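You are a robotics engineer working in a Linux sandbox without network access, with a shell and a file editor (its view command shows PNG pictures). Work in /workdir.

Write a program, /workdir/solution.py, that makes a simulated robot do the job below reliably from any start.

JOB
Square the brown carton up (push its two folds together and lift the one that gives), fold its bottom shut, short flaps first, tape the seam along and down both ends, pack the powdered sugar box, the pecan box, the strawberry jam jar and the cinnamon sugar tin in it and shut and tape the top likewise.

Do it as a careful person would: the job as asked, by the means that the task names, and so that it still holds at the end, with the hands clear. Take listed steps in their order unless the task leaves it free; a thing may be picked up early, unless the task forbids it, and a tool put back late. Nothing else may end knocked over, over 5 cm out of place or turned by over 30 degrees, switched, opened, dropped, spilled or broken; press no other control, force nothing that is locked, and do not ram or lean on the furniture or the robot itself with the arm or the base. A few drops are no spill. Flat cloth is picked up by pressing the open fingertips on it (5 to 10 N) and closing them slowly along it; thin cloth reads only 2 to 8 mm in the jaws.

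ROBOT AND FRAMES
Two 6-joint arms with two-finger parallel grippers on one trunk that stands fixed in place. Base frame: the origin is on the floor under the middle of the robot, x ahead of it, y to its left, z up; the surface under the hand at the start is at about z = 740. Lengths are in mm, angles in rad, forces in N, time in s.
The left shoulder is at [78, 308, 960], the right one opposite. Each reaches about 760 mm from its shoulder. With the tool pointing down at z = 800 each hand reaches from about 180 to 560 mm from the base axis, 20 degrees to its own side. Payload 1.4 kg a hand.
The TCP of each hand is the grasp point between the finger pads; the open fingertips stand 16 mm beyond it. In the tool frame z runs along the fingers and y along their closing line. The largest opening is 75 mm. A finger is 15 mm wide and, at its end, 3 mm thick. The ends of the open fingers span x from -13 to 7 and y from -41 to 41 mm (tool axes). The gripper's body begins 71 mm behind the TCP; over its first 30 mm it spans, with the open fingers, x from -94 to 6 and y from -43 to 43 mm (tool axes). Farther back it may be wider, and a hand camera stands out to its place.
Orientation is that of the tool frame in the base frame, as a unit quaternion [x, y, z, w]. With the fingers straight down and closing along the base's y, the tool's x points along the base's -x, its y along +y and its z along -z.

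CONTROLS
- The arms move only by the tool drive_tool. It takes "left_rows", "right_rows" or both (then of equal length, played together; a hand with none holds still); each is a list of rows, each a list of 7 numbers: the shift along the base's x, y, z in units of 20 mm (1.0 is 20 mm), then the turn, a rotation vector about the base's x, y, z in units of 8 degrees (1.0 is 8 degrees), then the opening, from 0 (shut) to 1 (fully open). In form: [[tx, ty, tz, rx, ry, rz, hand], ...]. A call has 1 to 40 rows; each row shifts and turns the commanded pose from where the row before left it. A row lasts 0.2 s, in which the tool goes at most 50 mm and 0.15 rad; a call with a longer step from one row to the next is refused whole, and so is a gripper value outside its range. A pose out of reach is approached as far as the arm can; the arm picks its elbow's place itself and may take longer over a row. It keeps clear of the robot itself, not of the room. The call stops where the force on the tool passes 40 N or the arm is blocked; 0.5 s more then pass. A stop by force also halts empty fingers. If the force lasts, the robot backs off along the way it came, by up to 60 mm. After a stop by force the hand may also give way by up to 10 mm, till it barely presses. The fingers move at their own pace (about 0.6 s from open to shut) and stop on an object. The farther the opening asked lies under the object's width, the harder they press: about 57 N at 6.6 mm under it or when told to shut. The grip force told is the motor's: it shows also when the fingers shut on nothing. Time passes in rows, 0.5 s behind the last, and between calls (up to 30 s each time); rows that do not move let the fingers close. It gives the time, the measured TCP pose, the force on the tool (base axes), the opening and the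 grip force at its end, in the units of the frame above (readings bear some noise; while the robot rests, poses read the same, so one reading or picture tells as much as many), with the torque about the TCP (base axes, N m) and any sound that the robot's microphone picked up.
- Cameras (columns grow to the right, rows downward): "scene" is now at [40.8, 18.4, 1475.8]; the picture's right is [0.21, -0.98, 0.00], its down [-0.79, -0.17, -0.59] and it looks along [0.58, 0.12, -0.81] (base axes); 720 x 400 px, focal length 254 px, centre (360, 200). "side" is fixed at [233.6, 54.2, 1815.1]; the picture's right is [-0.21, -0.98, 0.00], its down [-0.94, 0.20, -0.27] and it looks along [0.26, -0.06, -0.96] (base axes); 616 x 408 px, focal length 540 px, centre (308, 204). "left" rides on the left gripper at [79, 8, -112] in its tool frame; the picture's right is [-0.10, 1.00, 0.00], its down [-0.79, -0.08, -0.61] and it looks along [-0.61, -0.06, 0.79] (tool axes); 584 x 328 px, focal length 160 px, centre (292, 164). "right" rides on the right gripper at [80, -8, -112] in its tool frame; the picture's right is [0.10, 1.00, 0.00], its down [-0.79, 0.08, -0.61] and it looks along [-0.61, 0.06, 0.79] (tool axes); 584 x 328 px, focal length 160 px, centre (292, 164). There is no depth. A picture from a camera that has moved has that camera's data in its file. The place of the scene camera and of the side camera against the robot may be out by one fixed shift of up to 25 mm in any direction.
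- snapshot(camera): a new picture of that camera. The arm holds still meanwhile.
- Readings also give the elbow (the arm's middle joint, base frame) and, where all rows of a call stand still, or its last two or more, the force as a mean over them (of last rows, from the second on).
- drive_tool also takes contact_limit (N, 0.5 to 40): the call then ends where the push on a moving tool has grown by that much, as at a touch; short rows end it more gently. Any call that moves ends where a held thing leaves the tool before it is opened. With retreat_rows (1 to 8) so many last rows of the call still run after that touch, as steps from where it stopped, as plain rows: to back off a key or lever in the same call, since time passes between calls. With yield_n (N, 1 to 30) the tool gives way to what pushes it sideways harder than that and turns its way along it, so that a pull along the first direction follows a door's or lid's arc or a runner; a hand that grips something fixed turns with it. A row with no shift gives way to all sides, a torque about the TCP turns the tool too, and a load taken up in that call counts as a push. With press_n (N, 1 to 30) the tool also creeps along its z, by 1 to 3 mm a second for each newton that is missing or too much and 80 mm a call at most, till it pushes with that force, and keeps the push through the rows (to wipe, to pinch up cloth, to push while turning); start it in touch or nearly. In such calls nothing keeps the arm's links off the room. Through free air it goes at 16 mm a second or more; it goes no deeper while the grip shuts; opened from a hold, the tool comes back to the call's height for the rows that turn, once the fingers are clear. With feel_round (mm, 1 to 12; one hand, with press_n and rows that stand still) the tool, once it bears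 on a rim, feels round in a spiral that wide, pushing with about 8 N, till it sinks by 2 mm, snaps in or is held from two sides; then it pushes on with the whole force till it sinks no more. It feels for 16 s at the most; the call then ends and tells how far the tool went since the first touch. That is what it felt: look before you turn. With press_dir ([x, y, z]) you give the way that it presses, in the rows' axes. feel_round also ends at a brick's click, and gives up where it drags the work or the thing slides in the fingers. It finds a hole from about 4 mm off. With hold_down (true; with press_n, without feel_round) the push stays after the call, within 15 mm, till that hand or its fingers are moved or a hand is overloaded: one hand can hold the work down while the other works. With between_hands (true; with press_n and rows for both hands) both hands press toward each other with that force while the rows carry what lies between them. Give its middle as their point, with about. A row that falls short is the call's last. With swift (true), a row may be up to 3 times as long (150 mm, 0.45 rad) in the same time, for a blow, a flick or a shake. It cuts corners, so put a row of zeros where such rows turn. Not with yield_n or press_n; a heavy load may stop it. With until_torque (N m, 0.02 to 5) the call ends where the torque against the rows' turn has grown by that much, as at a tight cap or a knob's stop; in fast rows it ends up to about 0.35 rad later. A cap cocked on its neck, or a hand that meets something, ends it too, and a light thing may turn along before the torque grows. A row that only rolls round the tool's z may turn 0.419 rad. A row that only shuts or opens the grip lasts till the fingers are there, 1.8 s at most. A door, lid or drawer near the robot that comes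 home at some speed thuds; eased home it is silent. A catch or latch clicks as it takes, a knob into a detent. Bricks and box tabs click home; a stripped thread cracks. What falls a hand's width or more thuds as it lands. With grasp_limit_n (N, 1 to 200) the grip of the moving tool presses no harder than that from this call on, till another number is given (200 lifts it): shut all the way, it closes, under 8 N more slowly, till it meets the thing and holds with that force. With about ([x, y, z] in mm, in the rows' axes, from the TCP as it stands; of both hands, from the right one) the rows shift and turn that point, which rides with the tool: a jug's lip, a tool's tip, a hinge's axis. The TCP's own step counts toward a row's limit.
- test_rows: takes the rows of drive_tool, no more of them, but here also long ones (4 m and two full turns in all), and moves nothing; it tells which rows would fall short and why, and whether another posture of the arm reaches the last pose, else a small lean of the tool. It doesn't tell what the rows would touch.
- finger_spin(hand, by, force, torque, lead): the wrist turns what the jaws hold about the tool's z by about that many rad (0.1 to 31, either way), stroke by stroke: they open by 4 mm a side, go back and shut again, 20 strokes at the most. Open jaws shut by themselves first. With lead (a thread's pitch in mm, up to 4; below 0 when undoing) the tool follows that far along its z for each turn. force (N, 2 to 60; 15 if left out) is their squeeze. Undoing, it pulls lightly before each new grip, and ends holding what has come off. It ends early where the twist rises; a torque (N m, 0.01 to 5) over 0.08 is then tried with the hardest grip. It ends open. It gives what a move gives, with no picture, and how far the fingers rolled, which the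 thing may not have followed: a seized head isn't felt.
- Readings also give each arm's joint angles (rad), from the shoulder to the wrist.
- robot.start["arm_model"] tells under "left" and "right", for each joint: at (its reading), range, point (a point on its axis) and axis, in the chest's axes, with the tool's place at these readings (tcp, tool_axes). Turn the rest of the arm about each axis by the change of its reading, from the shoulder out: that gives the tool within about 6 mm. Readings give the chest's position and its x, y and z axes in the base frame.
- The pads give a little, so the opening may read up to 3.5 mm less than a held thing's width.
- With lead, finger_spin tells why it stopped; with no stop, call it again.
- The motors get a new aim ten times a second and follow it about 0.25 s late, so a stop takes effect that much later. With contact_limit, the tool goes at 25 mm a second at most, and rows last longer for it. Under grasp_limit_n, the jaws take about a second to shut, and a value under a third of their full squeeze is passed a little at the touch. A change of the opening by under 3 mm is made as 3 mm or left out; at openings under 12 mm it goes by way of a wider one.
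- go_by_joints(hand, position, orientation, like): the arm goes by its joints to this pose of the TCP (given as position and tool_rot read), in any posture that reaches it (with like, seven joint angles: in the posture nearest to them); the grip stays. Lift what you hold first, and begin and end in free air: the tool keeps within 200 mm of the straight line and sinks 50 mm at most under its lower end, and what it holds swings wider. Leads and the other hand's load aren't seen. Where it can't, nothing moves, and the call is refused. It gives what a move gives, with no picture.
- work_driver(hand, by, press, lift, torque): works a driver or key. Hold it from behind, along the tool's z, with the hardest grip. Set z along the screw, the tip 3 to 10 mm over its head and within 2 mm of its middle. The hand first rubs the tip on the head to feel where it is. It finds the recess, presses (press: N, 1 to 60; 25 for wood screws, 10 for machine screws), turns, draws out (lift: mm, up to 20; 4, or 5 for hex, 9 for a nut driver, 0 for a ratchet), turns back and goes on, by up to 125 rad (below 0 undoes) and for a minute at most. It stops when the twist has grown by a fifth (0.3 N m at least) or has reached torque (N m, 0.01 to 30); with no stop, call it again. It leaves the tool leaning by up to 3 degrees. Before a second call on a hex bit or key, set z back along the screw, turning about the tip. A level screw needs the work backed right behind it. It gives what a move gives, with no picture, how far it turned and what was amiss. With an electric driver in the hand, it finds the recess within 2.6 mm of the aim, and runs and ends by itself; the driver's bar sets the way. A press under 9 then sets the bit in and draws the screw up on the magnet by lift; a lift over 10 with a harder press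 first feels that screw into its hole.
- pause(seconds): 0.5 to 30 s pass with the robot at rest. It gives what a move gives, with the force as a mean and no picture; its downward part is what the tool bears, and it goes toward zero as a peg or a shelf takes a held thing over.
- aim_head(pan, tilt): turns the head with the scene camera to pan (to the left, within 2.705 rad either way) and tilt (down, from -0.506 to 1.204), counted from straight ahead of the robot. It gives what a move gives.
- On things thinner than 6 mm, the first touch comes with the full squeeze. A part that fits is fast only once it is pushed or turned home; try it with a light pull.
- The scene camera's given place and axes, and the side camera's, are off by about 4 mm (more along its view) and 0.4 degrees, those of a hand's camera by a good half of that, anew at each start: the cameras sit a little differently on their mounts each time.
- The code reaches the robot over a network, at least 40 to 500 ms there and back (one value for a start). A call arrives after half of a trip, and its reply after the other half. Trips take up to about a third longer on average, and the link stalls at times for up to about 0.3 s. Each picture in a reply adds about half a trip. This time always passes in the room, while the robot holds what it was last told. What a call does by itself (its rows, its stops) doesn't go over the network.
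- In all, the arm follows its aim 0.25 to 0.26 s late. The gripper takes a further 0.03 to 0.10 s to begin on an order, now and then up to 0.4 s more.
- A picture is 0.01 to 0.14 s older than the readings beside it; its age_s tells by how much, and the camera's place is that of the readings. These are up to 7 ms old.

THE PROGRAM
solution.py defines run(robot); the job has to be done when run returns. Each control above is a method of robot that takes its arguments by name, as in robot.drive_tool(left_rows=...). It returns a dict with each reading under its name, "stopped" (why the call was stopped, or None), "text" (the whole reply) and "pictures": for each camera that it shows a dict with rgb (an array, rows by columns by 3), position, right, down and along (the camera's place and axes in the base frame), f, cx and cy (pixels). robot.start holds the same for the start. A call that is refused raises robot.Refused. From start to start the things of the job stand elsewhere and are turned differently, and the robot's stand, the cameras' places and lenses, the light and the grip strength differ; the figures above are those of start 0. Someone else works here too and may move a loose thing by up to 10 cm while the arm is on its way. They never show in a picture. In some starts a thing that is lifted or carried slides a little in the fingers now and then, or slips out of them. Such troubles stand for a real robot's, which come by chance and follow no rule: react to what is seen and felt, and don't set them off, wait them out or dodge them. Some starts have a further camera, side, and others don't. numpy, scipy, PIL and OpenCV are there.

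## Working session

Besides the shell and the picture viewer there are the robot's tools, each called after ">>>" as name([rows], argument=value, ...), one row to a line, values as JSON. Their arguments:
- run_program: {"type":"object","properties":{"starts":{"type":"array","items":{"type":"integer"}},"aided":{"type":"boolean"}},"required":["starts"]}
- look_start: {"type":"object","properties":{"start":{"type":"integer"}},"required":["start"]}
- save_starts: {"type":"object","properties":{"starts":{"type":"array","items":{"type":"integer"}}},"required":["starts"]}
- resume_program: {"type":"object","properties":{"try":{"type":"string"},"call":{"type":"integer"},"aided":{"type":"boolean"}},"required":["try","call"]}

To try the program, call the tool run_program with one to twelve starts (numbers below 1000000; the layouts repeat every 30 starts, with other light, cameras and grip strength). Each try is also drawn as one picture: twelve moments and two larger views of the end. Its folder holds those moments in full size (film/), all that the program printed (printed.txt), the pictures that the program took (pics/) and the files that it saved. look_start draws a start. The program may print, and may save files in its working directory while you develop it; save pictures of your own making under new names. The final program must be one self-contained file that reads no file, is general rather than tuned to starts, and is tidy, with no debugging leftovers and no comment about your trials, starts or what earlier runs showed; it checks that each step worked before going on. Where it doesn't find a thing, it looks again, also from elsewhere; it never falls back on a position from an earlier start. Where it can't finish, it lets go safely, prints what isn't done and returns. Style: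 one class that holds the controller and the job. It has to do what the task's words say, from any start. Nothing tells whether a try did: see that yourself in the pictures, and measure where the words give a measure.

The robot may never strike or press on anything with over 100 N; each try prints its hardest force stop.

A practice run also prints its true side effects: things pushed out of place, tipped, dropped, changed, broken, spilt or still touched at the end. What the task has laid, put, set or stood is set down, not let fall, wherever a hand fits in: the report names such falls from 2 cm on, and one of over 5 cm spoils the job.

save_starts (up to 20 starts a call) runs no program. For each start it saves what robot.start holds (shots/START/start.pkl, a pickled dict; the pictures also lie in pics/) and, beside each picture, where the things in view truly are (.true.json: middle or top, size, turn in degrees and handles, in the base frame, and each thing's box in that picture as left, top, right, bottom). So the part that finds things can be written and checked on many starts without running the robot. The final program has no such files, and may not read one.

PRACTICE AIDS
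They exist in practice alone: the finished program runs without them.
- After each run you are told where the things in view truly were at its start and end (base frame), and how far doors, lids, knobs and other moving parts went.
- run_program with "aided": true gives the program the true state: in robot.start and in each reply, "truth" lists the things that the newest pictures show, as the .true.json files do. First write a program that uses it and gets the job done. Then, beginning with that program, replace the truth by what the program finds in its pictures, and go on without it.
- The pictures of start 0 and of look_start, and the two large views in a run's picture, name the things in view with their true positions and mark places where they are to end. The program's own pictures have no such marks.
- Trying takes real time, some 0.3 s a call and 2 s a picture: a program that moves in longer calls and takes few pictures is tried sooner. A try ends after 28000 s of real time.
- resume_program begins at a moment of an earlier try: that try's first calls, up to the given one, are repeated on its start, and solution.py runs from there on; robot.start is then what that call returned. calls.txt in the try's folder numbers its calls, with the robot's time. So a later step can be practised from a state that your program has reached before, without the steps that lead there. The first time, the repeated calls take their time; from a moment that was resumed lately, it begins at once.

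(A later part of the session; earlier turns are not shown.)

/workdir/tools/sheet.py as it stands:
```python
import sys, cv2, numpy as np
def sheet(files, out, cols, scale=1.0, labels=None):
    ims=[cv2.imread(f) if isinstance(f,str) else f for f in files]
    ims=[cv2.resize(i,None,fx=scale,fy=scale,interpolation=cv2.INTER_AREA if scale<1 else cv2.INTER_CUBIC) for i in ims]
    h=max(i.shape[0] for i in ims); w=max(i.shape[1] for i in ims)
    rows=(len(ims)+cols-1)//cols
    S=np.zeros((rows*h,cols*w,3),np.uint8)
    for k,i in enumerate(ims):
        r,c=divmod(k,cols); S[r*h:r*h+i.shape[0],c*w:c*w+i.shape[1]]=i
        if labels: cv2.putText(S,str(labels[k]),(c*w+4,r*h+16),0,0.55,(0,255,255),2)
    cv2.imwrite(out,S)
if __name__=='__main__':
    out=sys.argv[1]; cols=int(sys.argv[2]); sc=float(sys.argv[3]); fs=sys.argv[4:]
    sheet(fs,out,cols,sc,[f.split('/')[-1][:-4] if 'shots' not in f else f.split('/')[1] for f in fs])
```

View /workdir/view/a.png

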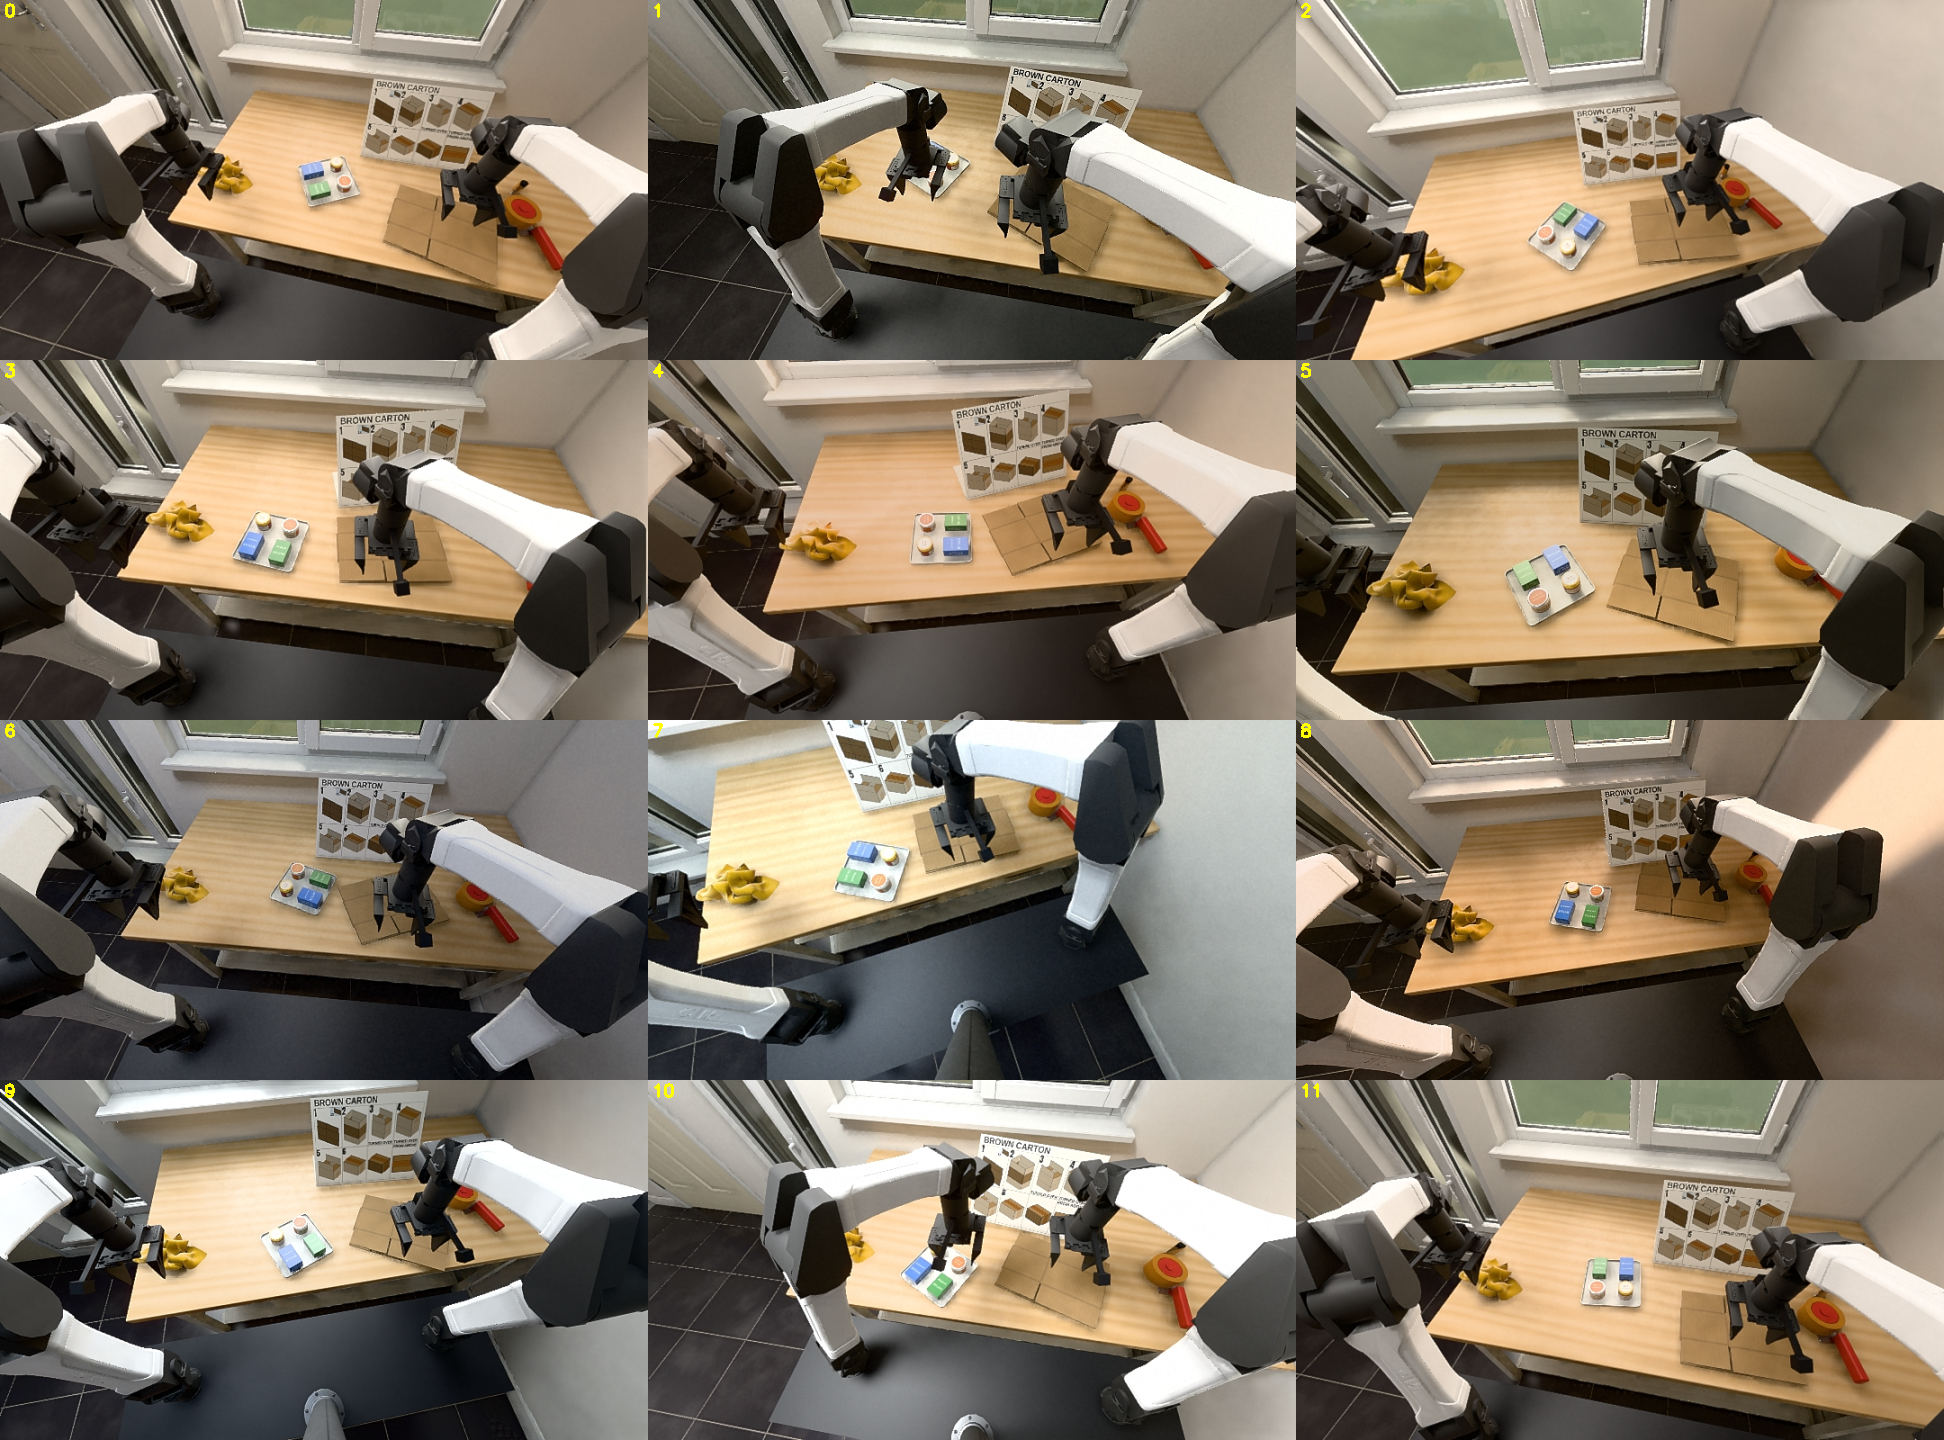

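View /workdir/view/b.png

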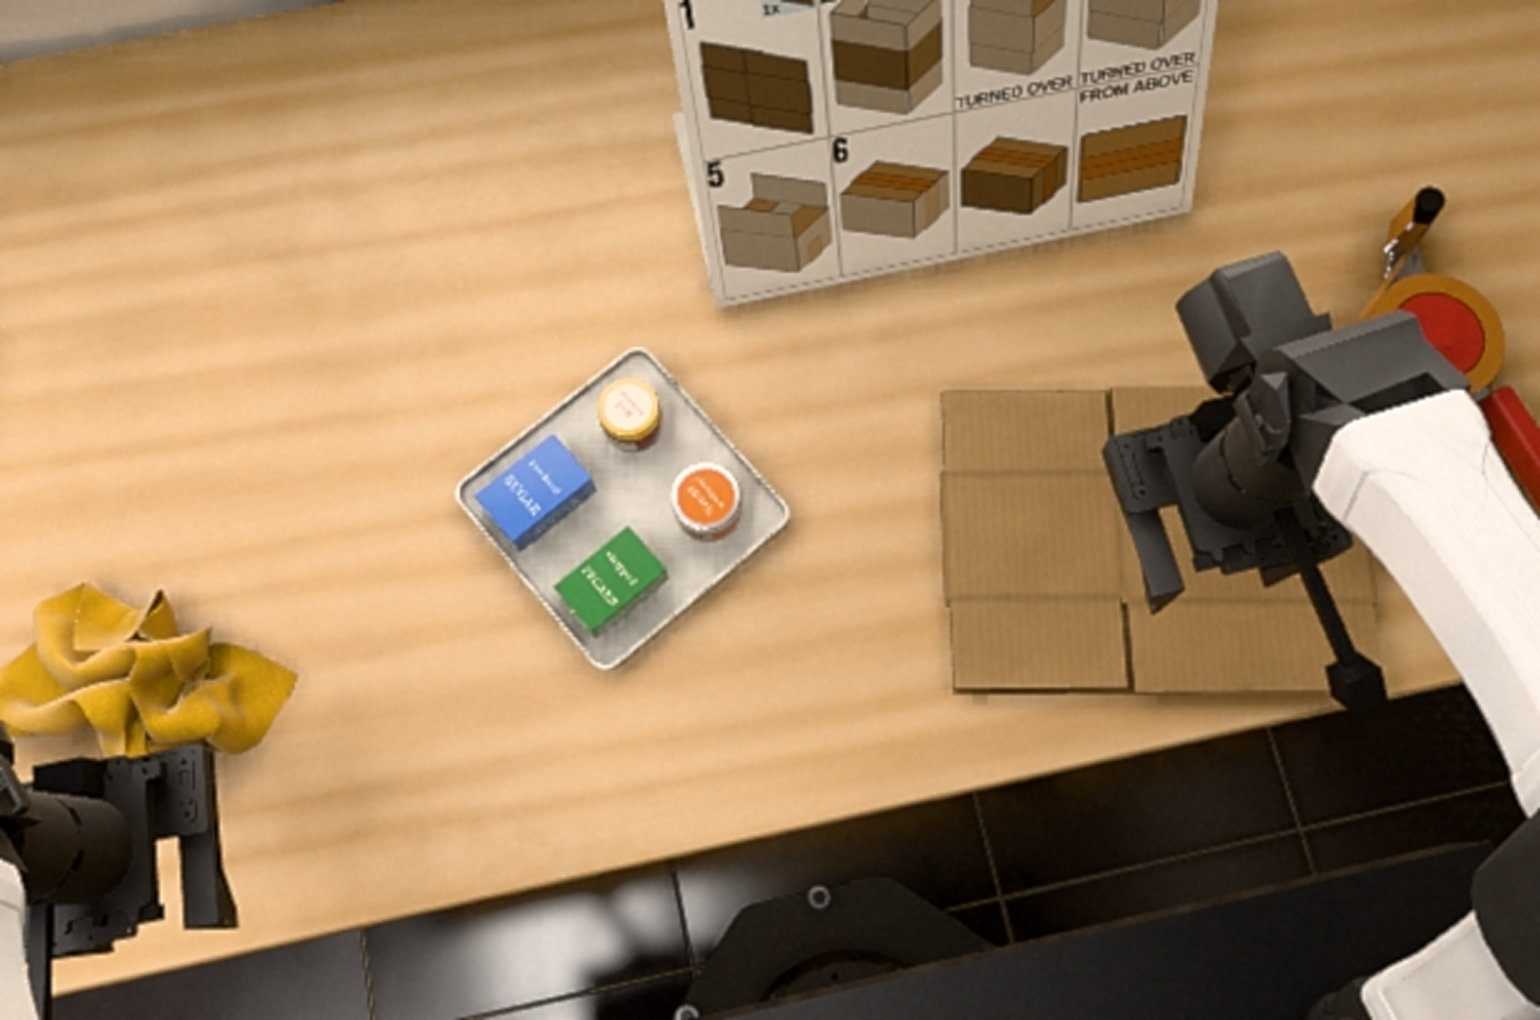

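```bash
cd /workdir; python3 -c "
import json,glob,pickle
for i in range(30):
    th={}
    for f in glob.glob(f'shots/{i}/pics/*.true.json'):
        for t in json.load(open(f))['things']: th[t['name']]=t
    s=pickle.load(open(f'shots/{i}/start.pkl','rb'))
    def g(n):
        t=th.get(n)
        if not t: return '-'
        c=t.get('centre',t.get('top'))
        return '%d,%d/%s'%(c[0],c[1],t.get('yaw'))
    print(i, len(s['pictures']),'in',g('brown carton inside'),'tray',g('toppings tray'),'gun',g('red tape gun'),'leaf',g('carton leaflet'),'nap',g('yellow napkin'), [n for n in th if not any(k in n for k in ['brown','tray','gun','leaflet','napkin','sugar','pecan','jam'])], 'f',s['pictures']['scene']['f'],s['pictures']['left']['f'], s['pictures']['side']['position'])
"
python3 tools/sheet.py view/a.png 3 0.9 $(for i in 12 13 14 15 16 17 18 19 20 21 22 23; do echo shots/$i/pics/000_side.png; done)
```

```text
0 4 in 405,-230/-102.0 tray - gun 509,-581/13.0 leaf - nap 486,499/None [] f 254.2 160.3 [ 233.6   54.2 1815.1]
1 4 in 460,-92/-116.0 tray 587,246/153.0 gun - leaf - nap - [] f 272.7 160.3 [ 227.3 -156.5 1719.5]
2 4 in 365,-263/-99.0 tray 472,54/45.0 gun - leaf - nap 436,499/None [] f 253.4 160.3 [ 175.2  158.9 1788.8]
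3 4 in 471,-92/-83.0 tray 508,228/-99.0 gun - leaf - nap 536,549/None [] f 293.9 160.3 [ 639.2   57.9 1821.3]
4 4 in 423,-239/-74.0 tray 483,49/-3.0 gun - leaf - nap 486,449/None [] f 270.1 160.3 [  82.9   32.4 1761.6]
5 4 in 442,-106/-111.0 tray 490,173/120.0 gun - leaf - nap 486,549/None [] f 322.1 160.3 [ 279.1  289.5 1796.4]
6 4 in 468,-159/-69.0 tray - gun - leaf - nap 536,599/None [] f 255.2 160.3 [ 299.6  273.4 1767.1]
7 4 in 481,-85/-92.0 tray 473,180/151.0 gun - leaf - nap 536,599/None [] f 258.1 160.3 [ 623.7  110.2 1821.8]
8 4 in 509,-250/-108.0 tray - gun - leaf - nap 486,499/None [] f 244.6 160.3 [ 715.8  -89.4 1836.2]
9 4 in 444,-294/-119.0 tray 459,15/-67.0 gun - leaf - nap 486,449/None [] f 250.5 160.3 [ 225.2   91.2 1821.8]
10 4 in 404,-132/-108.0 tray 386,181/-118.0 gun - leaf 708,-105/-98.0 nap - [] f 251.2 160.3 [ 498.2  149.2 1734.2]
11 4 in 395,-210/-90.0 tray - gun 495,-545/5.0 leaf - nap 486,549/None [] f 277.7 160.3 [ 111.4  121.6 1800.1]
12 4 in 447,-243/-88.0 tray - gun 469,-568/-9.0 leaf - nap 486,549/None [] f 290.8 160.3 [ 437.6 -207.  1841.1]
13 4 in 356,-98/-104.0 tray 372,220/-179.0 gun - leaf 704,-110/-91.0 nap - [] f 244.5 160.3 [  75.3  101.4 1699.9]
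14 4 in 361,-90/-118.0 tray 351,203/-95.0 gun - leaf 733,-132/-93.0 nap - [] f 253.1 160.3 [  50.8   -2.5 2092.7]
15 4 in 442,-154/-90.0 tray - gun - leaf - nap 536,599/None [] f 292.1 160.3 [ 251.6  271.7 1761.5]
16 4 in 379,-106/-83.0 tray 460,262/-34.0 gun - leaf - nap 436,649/None [] f 238.5 160.3 [ 208.9  353.7 1733. ]
17 4 in 460,-301/-74.0 tray - gun - leaf - nap 536,449/None [] f 240.6 160.3 [ 128.1 -290.3 2137.4]
18 4 in 393,-264/-98.0 tray 445,43/169.0 gun - leaf - nap 486,499/None [] f 330.8 160.3 [ 796.3  -97.2 2134.3]
19 4 in 451,-132/-116.0 tray 455,187/-145.0 gun - leaf - nap 486,549/None [] f 240.6 160.3 [ 260.5 -231.8 1785.5]
20 4 in 437,-256/-68.0 tray 399,14/176.0 gun - leaf - nap 486,499/None [] f 324.6 160.3 [ 435.7   90.3 1824.3]
21 4 in 387,-199/-63.0 tray 371,172/-124.0 gun - leaf 755,-246/-83.0 nap - [] f 263.5 160.3 [ 753.   344.5 1593.1]
22 4 in 421,-234/-97.0 tray - gun - leaf - nap 486,449/None [] f 247.2 160.3 [ 613.9 -150.1 1848.1]
23 4 in 460,-227/-109.0 tray 435,-11/90.0 gun - leaf - nap - [] f 274.2 160.3 [ 864.3 -176.  1993. ]
24 4 in 401,-247/-92.0 tray 420,10/-30.0 gun - leaf - nap 486,499/None [] f 332.4 160.3 [  28.2  148.3 2113.3]
25 4 in 362,-293/-85.0 tray - gun 420,-601/19.0 leaf - nap 436,499/None [] f 275.6 160.3 [  91.8   36.2 1764.6]
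26 4 in 478,-221/-122.0 tray - gun 529,-567/6.0 leaf - nap 536,449/None [] f 243.5 160.3 [ 670.6  126.7 1837.2]
27 4 in 478,-190/-115.0 tray - gun - leaf - nap 536,549/None [] f 244.6 160.3 [ 191.9 -293.9 1768.3]
28 4 in 356,-307/-83.0 tray - gun 470,-617/7.0 leaf - nap 436,499/None [] f 315.6 160.3 [ 290.7  230.9 1763.8]
29 4 in 451,-163/-74.0 tray 498,260/-47.0 gun - leaf - nap 536,649/None [] f 303.1 160.3 [ 306.3 -261.9 1768.5]
```

View /workdir/view/a.png

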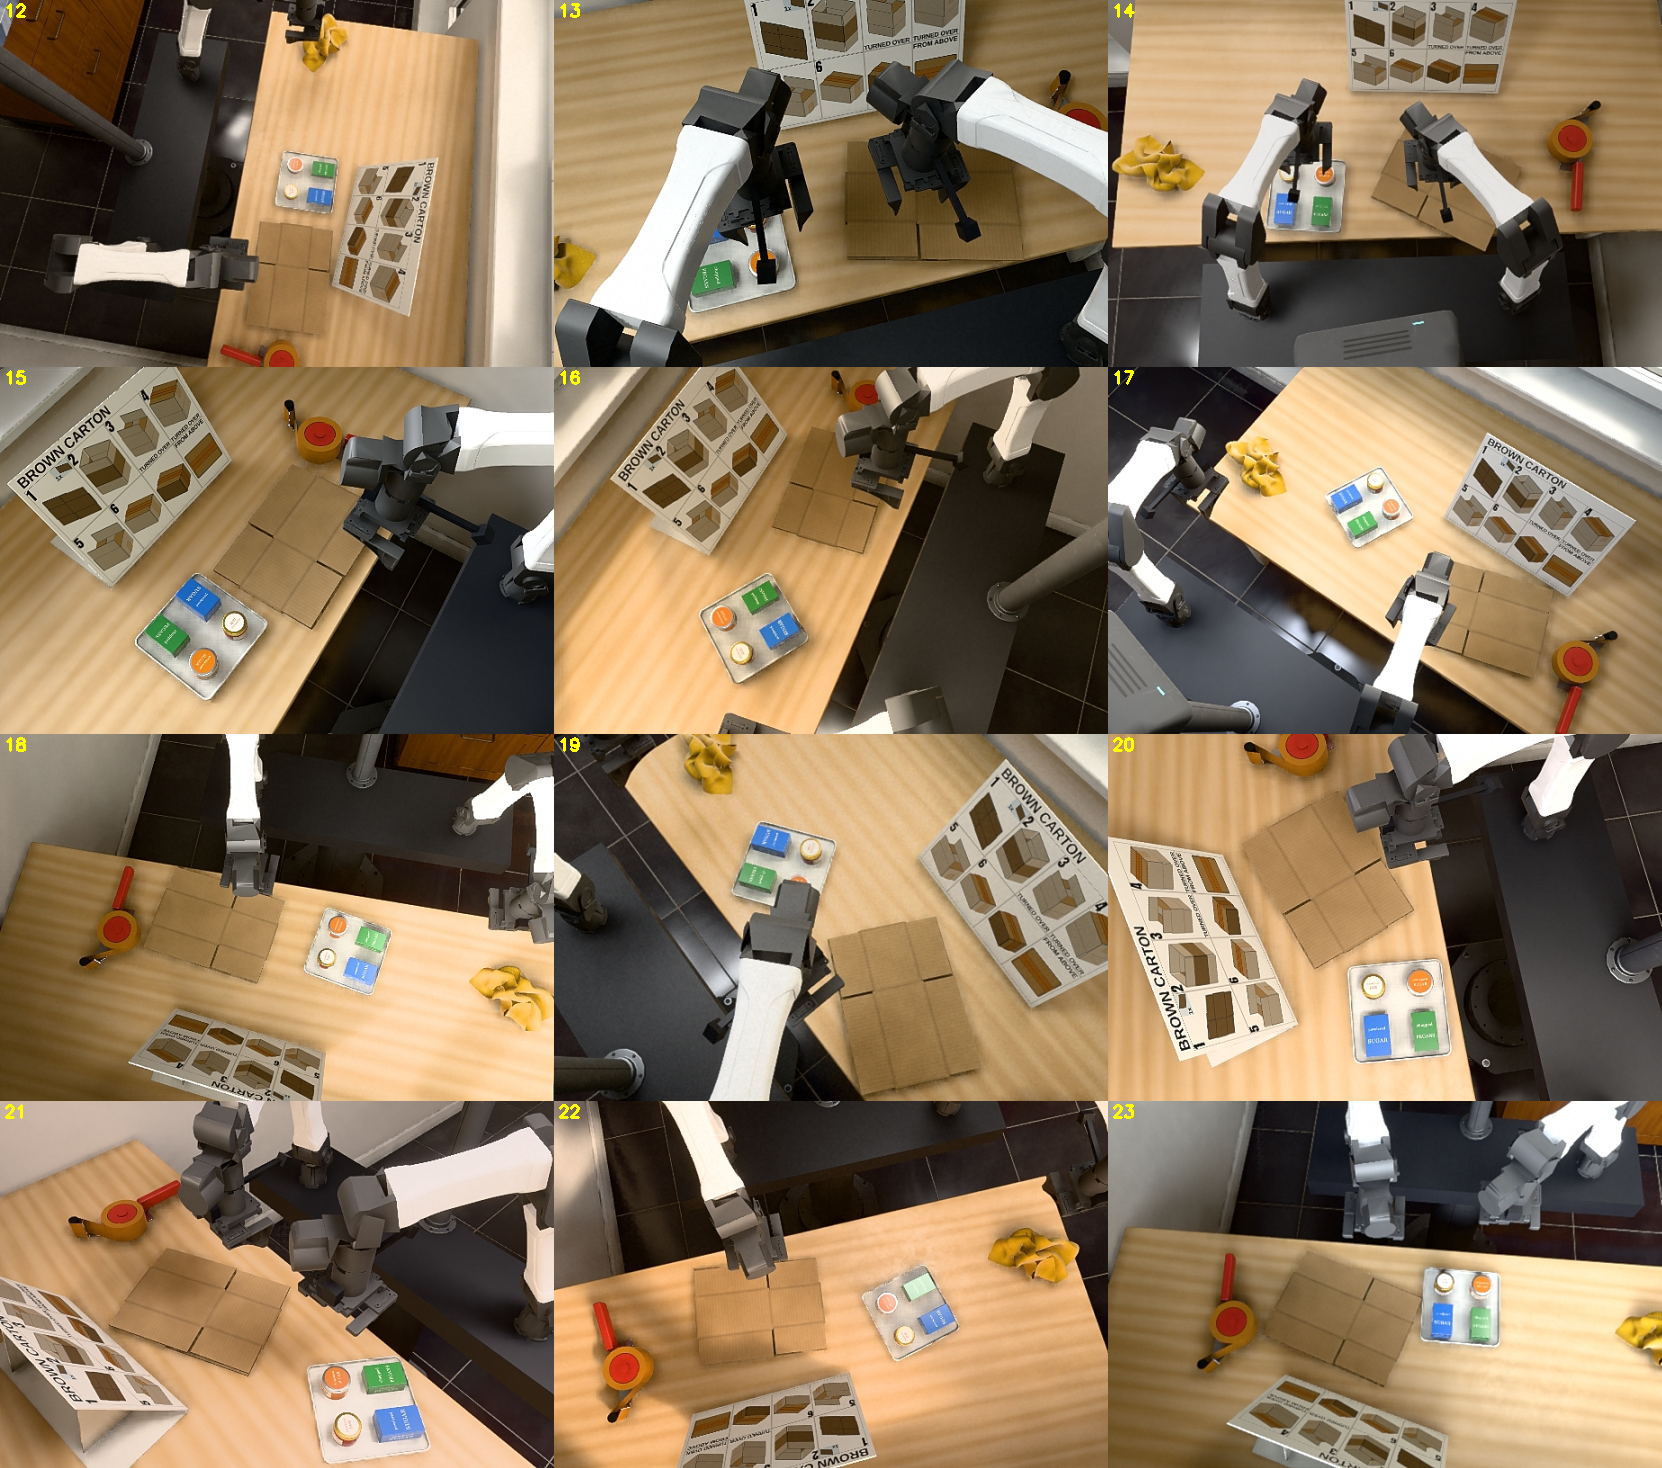

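```bash
cd /workdir; cat > tools/kin.py <<'E'
import numpy as np, pickle
from scipy.spatial.transform import Rotation as Rot
def rotm(axis, a):
    x,y,z=axis; c=np.cos(a); s=np.sin(a); C=1-c
    return np.array([[c+x*x*C,x*y*C-z*s,x*z*C+y*s],[y*x*C+z*s,c+y*y*C,y*z*C-x*s],[z*x*C-y*s,z*y*C+x*s,c+z*z*C]])
class Arm:
    def __init__(s, start, hand):
        m=start['arm_model'][hand]; k=[0,1,3,4,5,6]
        c=np.array(start['chest position'])
        s.at=np.array(m['at'])[k]; s.rng=np.array(m['range'])[k]
        s.pt=np.array(m['point'])[k]+c; s.ax=np.array(m['axis'])[k]; s.ax/=np.linalg.norm(s.ax,axis=1)[:,None]
        s.tcp=np.array(m['tcp'])+c; s.R=np.array(m['tool_axes']).T
    def fk(s,q,full=False):
        R=np.eye(3); t=np.zeros(3); P=[];A=[]
        for i in range(6):
            p=R@s.pt[i]+t; a=R@s.ax[i]; P.append(p);A.append(a)
            Q=rotm(a,q[i]-s.at[i]); R=Q@R; t=Q@(t-p)+p
        if full: return R@s.tcp+t,R@s.R,np.array(P),np.array(A)
        return R@s.tcp+t,R@s.R
if __name__=='__main__':
    np.set_printoptions(precision=3,suppress=True)
    for i in (0,1,2):
      st=pickle.load(open(f'shots/{i}/start.pkl','rb'))
      for h in ('left','right'):
        a=Arm(st,h)
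        p,R,P,A=a.fk([0,0,np.pi/2,0,np.pi/2,0],True)
        print(h,p,'\n',R.T,'\n',np.c_[P,A])
E
python3 tools/kin.py | head -66
```

```text
left [ 565.471  300.037 1239.859] 
 [[-0.  0. -1.]
 [ 0.  1. -0.]
 [ 1. -0. -0.]] 
 [[  60.1    300.     919.1      0.       0.      -1.   ]
 [  80.124  299.929  960.       0.       1.       0.   ]
 [  80.085  299.961 1223.949    0.       1.       0.   ]
 [ 325.165  299.996 1283.972    0.       1.       0.   ]
 [ 399.17   300.05  1323.384    0.       0.       1.   ]
 [ 434.422  299.968 1283.88    -1.       0.       0.   ]]
right [ 565.413 -299.973 1240.071] 
 [[ 0. -0. -1.]
 [ 0.  1. -0.]
 [ 1. -0.  0.]] 
 [[  60.1   -300.     919.1      0.       0.       1.   ]
 [  80.09  -299.929  960.       0.       1.       0.   ]
 [  80.044 -299.987 1224.008    0.       1.       0.   ]
 [ 325.11  -299.977 1284.054    0.       1.       0.   ]
 [ 399.097 -299.99  1323.542    0.      -0.      -1.   ]
 [ 434.43  -299.989 1284.027    1.      -0.       0.   ]]
left [ 565.086  299.769 1240.19 ] 
 [[ 0. -0. -1.]
 [ 0.  1. -0.]
 [ 1. -0.  0.]] 
 [[  59.9    299.8    919.3      0.       0.      -1.   ]
 [  79.92   299.776  960.2      0.       1.       0.   ]
 [  79.929  299.763 1224.164    0.       1.      -0.   ]
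 [ 324.869  299.743 1284.169    0.       1.      -0.   ]
 [ 398.821  299.806 1323.712   -0.      -0.       1.   ]
 [ 434.085  299.755 1284.227   -1.       0.      -0.   ]]
right [ 565.221 -300.154 1240.222] 
 [[ 0.  0. -1.]
 [-0.  1.  0.]
 [ 1.  0.  0.]] 
 [[  59.9   -300.2    919.3      0.       0.       1.   ]
 [  79.921 -300.176  960.2     -0.       1.       0.   ]
 [  79.929 -300.185 1224.2     -0.       1.      -0.   ]
 [ 324.909 -300.222 1284.217   -0.       1.      -0.   ]
 [ 398.903 -300.218 1323.767    0.       0.      -1.   ]
 [ 434.232 -300.136 1284.216    1.       0.       0.   ]]
left [ 565.502  300.108 1240.025] 
 [[-0.  0. -1.]
 [-0.  1. -0.]
 [ 1.  0. -0.]] 
 [[  60.2    300.1    919.1      0.       0.      -1.   ]
 [  80.19   300.039  960.      -0.       1.       0.   ]
 [  80.153  300.051 1224.      -0.       1.      -0.   ]
 [ 325.233  300.088 1284.02    -0.       1.       0.   ]
 [ 399.221  300.076 1323.471    0.       0.       1.   ]
 [ 434.588  300.17  1283.949   -1.      -0.       0.   ]]
right [ 565.488 -299.891 1239.934] 
 [[-0.  0. -1.]
 [-0.  1.  0.]
 [ 1.  0. -0.]] 
 [[  60.2   -299.9    919.1      0.       0.       1.   ]
 [  80.19  -299.829  960.      -0.       1.       0.   ]
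 [  80.247 -299.888 1224.026   -0.       1.      -0.   ]
 [ 325.268 -299.825 1283.963   -0.       1.       0.   ]
 [ 399.269 -299.834 1323.426   -0.      -0.      -1.   ]
 [ 434.582 -299.864 1283.961    1.       0.      -0.   ]]
```

```bash
cd /workdir; mkdir -p dev; cat > dev/lib0.py <<'E'
import numpy as np, time, json, os, pickle
from scipy.spatial.transform import Rotation as Rot
np.set_printoptions(precision=1, suppress=True, linewidth=160)
def unit(v):
    v=np.asarray(v,float); return v/np.linalg.norm(v)
def frame(z,x):
    z=unit(z); x=np.asarray(x,float); x=unit(x-z*(x@z)); return np.c_[x,np.cross(z,x),z]
def Rz(d): return Rot.from_euler('z',d,degrees=True).as_matrix()
def Ry(d): return Rot.from_euler('y',d,degrees=True).as_matrix()
def Rx(d): return Rot.from_euler('x',d,degrees=True).as_matrix()
DOWN=frame([0,0,-1],[-1,0,0])
class B:
    def __init__(s,robot):
        s.r=robot; s.last=robot.start
        s.cmd={h:s.pose(h) for h in ('left','right')}
        s.grip={h:min(1,s.last[h+'_grip_width']/75) for h in ('left','right')}
    def pose(s,h):
        return np.array(s.last[h+'_position'],float), Rot.from_quat(s.last[h+'_tool_rot']).as_matrix()
    def show(s,tag,hs=('left','right')):
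        for h in hs:
            p,R=s.pose(h); e=Rot.from_matrix(R@s.cmd[h][1].T).as_rotvec(degrees=True)
            print(tag,h,'t',s.last['t'],'p',p,'err',p-s.cmd[h][0],'rerr',e,'F',s.last[h+'_ft_force'],'w',s.last[h+'_grip_width'],s.last[h+'_grip_force'],s.last['stopped'] or '')
    def go(s,tag='',step=30,ang=0.12,n=None,hold=0,**kw):
        T={h:kw.pop(h) for h in ('left','right') if h in kw}
        G={h:kw.pop('g'+h[0],s.grip[h]) for h in ('left','right')}
        for h in G:
            if G[h]!=s.grip[h] and h not in T: T[h]=s.cmd[h]
        D={}
        for h,(p,R) in T.items():
            R=s.cmd[h][1] if R is None else R; p=np.array(p,float)
            D[h]=(p-s.cmd[h][0],Rot.from_matrix(R@s.cmd[h][1].T).as_rotvec()); s.cmd[h]=(p,R); s.grip[h]=G[h]
        if n is None: n=int(max(1,*[np.ceil(max(np.linalg.norm(d)/step,np.linalg.norm(w)/ang)) for d,w in D.values()]))
        rows={h+'_rows':[[*map(float,d/n/20),*map(float,np.degrees(w)/n/8),float(G[h])]]*n+[[0,0,0,0,0,0,float(G[h])]]*hold for h,(d,w) in D.items()}
        N=n+hold
        for k in range(0,N,40):
            s.last=s.r.drive_tool(**{a:b[k:k+40] for a,b in rows.items()},**kw)
            if s.last['stopped']: break
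        s.show(tag,list(T)); return s.last
    def snap(s,c):
        s.last=s.r.snapshot(camera=c); return s.last
E
cat > dev/e1.py <<'E'
def look(p,target,roll=0):
    pass
def run(robot):
    b=B(robot)
    print(os.getcwd(), os.listdir('.'), os.path.exists('/workdir/dev/lib0.py'))
    r=b.go('a',right=([380,-450,1000],Rz(-20)@DOWN),left=([330,420,1000],DOWN))
    print(r['text']); print(r.keys(), list(r['pictures']))
    r=robot.aim_head(pan=-0.5,tilt=0.95); print(r['text'][:300], list(r['pictures']))
    r=b.go('b',right=([560,-560,880],Rz(-25)@DOWN))
    r=b.snap('right'); print(r['text'])
    r=b.go('c',right=([600,-545,820],Rz(-25)@DOWN))
    b.snap('right')
    r=b.go('d',right=([520,-480,830],Rz(-75)@DOWN))
    b.snap('right')
    r=b.go('e',right=([520,-480,900],Rz(-75)@DOWN))
    r=b.go('f',right=([560,-200,950],Ry(-30)@DOWN))
    b.snap('right')
    r=b.go('f',right=([350,-550,1000],Rz(-40)@DOWN))
    r=robot.aim_head(pan=-0.3,tilt=0.85)
    b.snap('scene'); b.snap('side')
    print(json.dumps(b.last['truth']))
E
cat dev/lib0.py dev/e1.py > solution.py
```

```text
(no output)
```

>>> run_program(starts=[0], aided=true)

```text
start 0: the program ran to its end; ended at 17 s after 15 calls; force stops 0; side effects: none; picture: runs/003_start0/film.png
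truly, at the start (base frame, mm): brown carton middle [454.0, -240.0, 742.0], turned -102.0 degrees; powdered sugar box middle [575.0, 171.0, 762.0], turned -152.0 degrees; brown carton inside top [405.0, -230.0, 813.0], turned -102.0 degrees; pecan box middle [491.0, 125.0, 760.0], turned -152.0 degrees; strawberry jam jar middle [622.0, 85.0, 766.0], turned -152.0 degrees; cinnamon sugar tin middle [538.0, 39.0, 764.0], turned -152.0 degrees; brown carton front bottom flap middle [364.0, -221.0, 742.0], turned to 0.0 degrees (shut 90.0, open 0.0); brown carton left bottom flap middle [374.0, -193.0, 748.0], turned to 0.0 degrees (shut 90.0, open 0.0); brown carton back bottom flap middle [335.0, -358.0, 751.0], turned to 0.0 degrees (shut 90.0, open 0.0); brown carton left wall middle [460.0, -211.0, 748.0], turned to 2.0 degrees (shut 90.0, open 0.0); brown carton back wall middle [424.0, -377.0, 751.0], turned to 178.0 degrees (shut 90.0, open 0.0); brown carton left top flap middle [545.0, -229.0, 748.0], turned to 0.0 degrees (shut 90.0, open 0.0); brown carton front top flap middle [543.0, -260.0, 742.0], turned to 0.0 degrees (shut 90.0, open 0.0); yellow napkin middle [486.0, 499.0, 764.0], its own corners [[453.0, 529.0, 741.0], [474.0, 381.0, 745.0], [515.0, 525.0, 799.0], [494.0, 623.0, 729.0]], 22% lying open; brown carton back top flap middle [514.0, -396.0, 751.0], turned to 0.0 degrees (shut 90.0, open 0.0); red tape gun middle [509.0, -581.0, 769.0], turned 13.0 degrees
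truly, at the end (base frame, mm): brown carton middle [454.0, -240.0, 742.0], turned -102.0 degrees; powdered sugar box middle [575.0, 171.0, 762.0], turned -152.0 degrees; brown carton inside top [405.0, -230.0, 813.0], turned -102.0 degrees; pecan box middle [491.0, 125.0, 760.0], turned -152.0 degrees; strawberry jam jar middle [622.0, 85.0, 766.0], turned -152.0 degrees; cinnamon sugar tin middle [538.0, 39.0, 764.0], turned -152.0 degrees; yellow napkin middle [486.0, 499.0, 764.0], its own corners [[453.0, 529.0, 741.0], [474.0, 381.0, 745.0], [515.0, 525.0, 799.0], [494.0, 623.0, 729.0]], 22% lying open; brown carton back bottom flap middle [335.0, -358.0, 751.0], turned to 0.0 degrees (shut 90.0, open 0.0); brown carton back wall middle [424.0, -377.0, 751.0], turned to 178.0 degrees (shut 90.0, open 0.0); brown carton front bottom flap middle [364.0, -221.0, 742.0], turned to 0.0 degrees (shut 90.0, open 0.0); brown carton left bottom flap middle [374.0, -193.0, 748.0], turned to 0.0 degrees (shut 90.0, open 0.0); brown carton left wall middle [460.0, -211.0, 748.0], turned to 2.0 degrees (shut 90.0, open 0.0); brown carton back top flap middle [514.0, -396.0, 751.0], turned to 0.0 degrees (shut 90.0, open 0.0); brown carton front top flap middle [543.0, -260.0, 742.0], turned to 0.0 degrees (shut 90.0, open 0.0); brown carton left top flap middle [545.0, -229.0, 748.0], turned to 0.0 degrees (shut 90.0, open 0.0)
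truly, parts that move: brown carton front bottom flap turns from 90 (shut) to 0 (open) degrees: 0 at the start, 0 to 0 on the way, 0 at the end; brown carton left bottom flap turns from 90 (shut) to 0 (open) degrees: 0 at the start, 0 to 0 on the way, 0 at the end; brown carton back bottom flap turns from 90 (shut) to 0 (open) degrees: 0 at the start, 0 to 0 on the way, 0 at the end; brown carton left wall turns from 90 (shut) to 0 (open) degrees: 2 at the start, 2 to 2 on the way, 2 at the end; brown carton back wall turns from 90 (shut) to 0 (open) degrees: 178 at the start, 178 to 178 on the way, 178 at the end; brown carton left top flap turns from 90 (shut) to 0 (open) degrees: 0 at the start, 0 to 0 on the way, 0 at the end; brown carton front top flap turns from 90 (shut) to 0 (open) degrees: 0 at the start, 0 to 0 on the way, 0 at the end; brown carton back top flap turns from 90 (shut) to 0 (open) degrees: 0 at the start, 0 to 0 on the way, 0 at the end
ame": "pecan box", "centre": [491.0, 125.0, 760.0], "size": [48.0, 76.0, 32.0], "yaw": -152.0, "tilt": 0, "foot_top_z": [744.0, 776.0]}, {"name": "strawberry jam jar", "centre": [622.0, 85.0, 766.0], "size": [50.0, 50.0, 44.0], "yaw": -152.0, "tilt": 0, "foot_top_z": [744.0, 788.0]}, {"name": "cinnamon sugar tin", "centre": [538.0, 39.0, 764.0], "size": [55.0, 55.0, 40.0], "yaw": -152.0, "tilt": 0, "foot_top_z": [744.0, 784.0]}, {"name": "yellow napkin", "centre": [486.0, 499.0, 764.0], "corners": [[426.0, 423.0, 741.0], [474.0, 381.0, 745.0], [576.0, 560.0, 749.0], [487.0, 633.0, 740.0]], "top_z": 820.0, "own_corners": [[453.0, 529.0, 741.0], [474.0, 381.0, 745.0], [515.0, 525.0, 799.0], [494.0, 623.0, 729.0]], "lies_open": 0.22}, {"name": "brown carton back bottom flap", "centre": [335.0, -358.0, 751.0], "handles":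 [[302.0, -384.0, 751.0]], "moves": "turns", "axis": [-0.21, -0.98, 0.0], "pivot": [370.0, -366.0, 751.0], "now": 0.0, "shut_open": [90.0, 0.0]}, {"name": "brown carton back wall", "centre": [424.0, -377.0, 751.0], "moves": "turns", "axis": [-0.98, 0.21, 0.0], "pivot": [403.0, -475.0, 749.0], "now": 178.0, "shut_open": [90.0, 0.0]}, {"name": "brown carton front bottom flap", "centre": [364.0, -221.0, 742.0], "handles": [[344.0, -184.0, 742.0]], "moves": "turns", "axis": [0.21, 0.98, 0.0], "pivot": [399.0, -229.0, 742.0], "now": 0.0, "shut_open": [90.0, 0.0]}, {"name": "brown carton left bottom flap", "centre": [374.0, -193.0, 748.0], "handles": [[343.0, -209.0, 749.0]], "moves": "turns", "axis": [-0.21, -0.98, 0.03], "pivot": [409.0, -200.0, 748.0], "now": 0.0, "shut_open": [90.0, 0.0]}, {"name": "brown carton left wall", "centre": [460.0, -211.0, 748.0], "moves": "turns", "axis": [-0.98, 0.21, 0.0], "pivot": [445.0, -279.0, 749.0], "now": 2.0, "shut_open": [90.0, 0.0]}, {"name": "brown carton back top flap", "centre": [514.0, -396.0, 751.0], "handles": [[540.0, -402.0, 751.0]], "moves": "turns", "axis": [0.21, 0.98, 0.0], "pivot": [479.0, -389.0, 751.0], "now": 0.0, "shut_open": [90.0, 0.0]}, {"name": "brown carton front top flap", "centre": [543.0, -260.0, 742.0], "handles": [[570.0, -265.0, 742.0]], "moves": "turns", "axis": [-0.21, -0.98, 0.0], "pivot": [508.0, -252.0, 742.0], "now": 0.0, "shut_open": [90.0, 0.0]}, {"name": "brown carton left top flap", "centre": [545.0, -229.0, 748.0], "handles": [[572.0, -235.0, 748.0]], "moves": "turns", "axis": [0.21, 0.98, -0.03], "pivot": [511.0, -222.0, 748.0], "now": 0.0, "shut_open": [90.0, 0.0]}]
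```

```bash
cd /workdir; ls runs runs/003_start0 runs/003_start0/*/; cut -c1-260 runs/003_start0/printed.txt | head -80; cut -c1-200 runs/003_start0/calls.txt
```

```text
runs:
003_start0

runs/003_start0:
calls.txt
film
film.png
pics
printed.txt
solution.py

runs/003_start0/film/:
00_0s.png
01_0s.png
02_6s.png
03_6s.png
04_6s.png
05_13s.png
06_13s.png
07_17s.png
08_17s.png
09_17s.png
10_17s.png
11_17s.png

runs/003_start0/pics/:
000_left.json
000_left.png
000_right.json
000_right.png
000_scene.json
000_scene.png
000_side.json
000_side.png
004_right.json
004_right.png
007_right.json
007_right.png
009_right.json
009_right.png
013_right.json
013_right.png
016_scene.json
016_scene.png
017_side.json
017_side.png
/workdir/runs/003_start0 ['.link', 'solution.py', 'printed.txt', 'pics'] True
a left t 2.0 p [329.4 423.4 999.8] err [-0.6  3.4 -0.2] rerr [ 0.7 -1.1 -0.2] F [-6.6, -1.1, -3.6] w 75.1 0.2 
a right t 2.0 p [ 384.9 -449.6 1001.5] err [4.9 0.4 1.5] rerr [-0.4 -2.5 -0.8] F [-8.0, 3.6, -4.6] w 75.1 0.1 
t: 2.0
left_position: [329.4, 423.4, 999.8]
left_tool_rot: [0.002, 1.0, 0.006, 0.01]
left_ft_force: [-6.6, -1.1, -3.6]
left_torque: [0.08, -0.08, -0.07]
left_grip_width: 75.1
left_grip_force: 0.2
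left_joint angles: [-0.372, 0.23, 0.0, 1.487, 1.403, 1.576, -0.375]
left_elbow: [135.0, 329.0, 1217.2]
right_position: [384.9, -449.6, 1001.5]
right_tool_rot: [0.18, 0.983, 0.0, 0.022]
right_ft_force: [-8.0, 3.6, -4.6]
right_torque: [0.06, -0.15, -0.09]
right_grip_width: 75.1
right_grip_force: 0.1
right_joint angles: [-0.428, 0.49, 0.0, 1.119, 1.491, 1.56, -0.066]
right_elbow: [191.1, -360.0, 1193.1]
left joints allow a turn about the tool's z of: [1.745, -2.443]
right joints allow a turn about the tool's z of: [2.094, -1.92]
chest position: [0.1, -0.0, 960.0]
chest axes: [[1.0, 0.0, 0.0], [0.0, 1.0, 0.0], [0.0, 0.0, 1.0]]
head pan, tilt: [0.208, 0.941]
dict_keys(['stopped', 'text', 't', 'left_position', 'left_tool_rot', 'left_ft_force', 'left_torque', 'left_grip_width', 'left_grip_force', 'left_joint angles', 'left_elbow', 'right_position', 'right_tool_rot', 'right_ft_force', 'right_torque', 'right_grip_widt
t: 3.6
left_position: [328.0, 422.4, 1000.4]
left_tool_rot: [0.002, 1.0, 0.005, 0.007]
left_ft_force: [-6.6, -1.7, -3.9]
left_torque: [0.07, -0.06, -0.07]
left_grip_width: 75.1
left_grip_force: 0.0
left_joint angles: [-0.372, 0.23, 0.0, 1.485, 1.41, 1.576, -0.374]
left_elbow: [135.0, 329.0, 1217.2]
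 []
b right t 4.7 p [ 414.2 -466.2  977.8] err [-145.8   93.8   97.8] rerr [-0.1 -1.4  4. ] F [-9.8, 4.8, -4.6] w 75.1 0.1 
taken
c right t 6.1 p [ 444.3 -452.8  923.1] err [-155.7   92.2  103.1] rerr [0.9 0.2 5. ] F [-6.6, 2.0, -1.0] w 75.1 0.1 
d right t 8.5 p [ 368.6 -387.5  923. ] err [-151.4   92.5   93. ] rerr [1.5 1.7 6.2] F [6.6, -3.5, 2.1] w 75.1 0.0 
e right t 9.9 p [ 377.8 -390.4  983. ] err [-142.2   89.6   83. ] rerr [ 0.5 -0.3  4.8] F [0.3, -0.1, -3.4] w 75.1 0.1 
f right t 12.9 p [ 399.7 -112.7 1043.1] err [-160.3   87.3   93.1] rerr [-1.   1.6  2.7] F [-6.7, -4.3, -4.6] w 75.1 0.0 
f right t 15.7 p [ 286.6 -339.1 1074.7] err [-63.4 210.9  74.7] rerr [ -5.8 -11.1  17. ] F [4.0, 0.2, 1.1] w 75.1 0.1 
[{"name": "brown carton", "centre": [454.0, -240.0, 742.0], "size": [200.0, 111.0, 4.0], "yaw": -102.0, "tilt": 0, "foot_top_z": [740.0, 743.0]}, {"name": "powdered sugar box", "centre": [575.0, 171.0, 762.0], "size": [50.0, 80.0, 36.0], "yaw": -152.0, "tilt":
1 2.0 s drive_tool
2 3.6 s aim_head
3 4.7 s drive_tool
4 4.8 s snapshot
5 6.1 s drive_tool
6 6.2 s snapshot
7 8.5 s drive_tool
8 8.6 s snapshot
9 9.9 s drive_tool
10 12.9 s drive_tool
11 13.0 s snapshot
12 15.7 s drive_tool
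13 16.9 s aim_head
14 17.0 s snapshot
15 17.2 s snapshot
```

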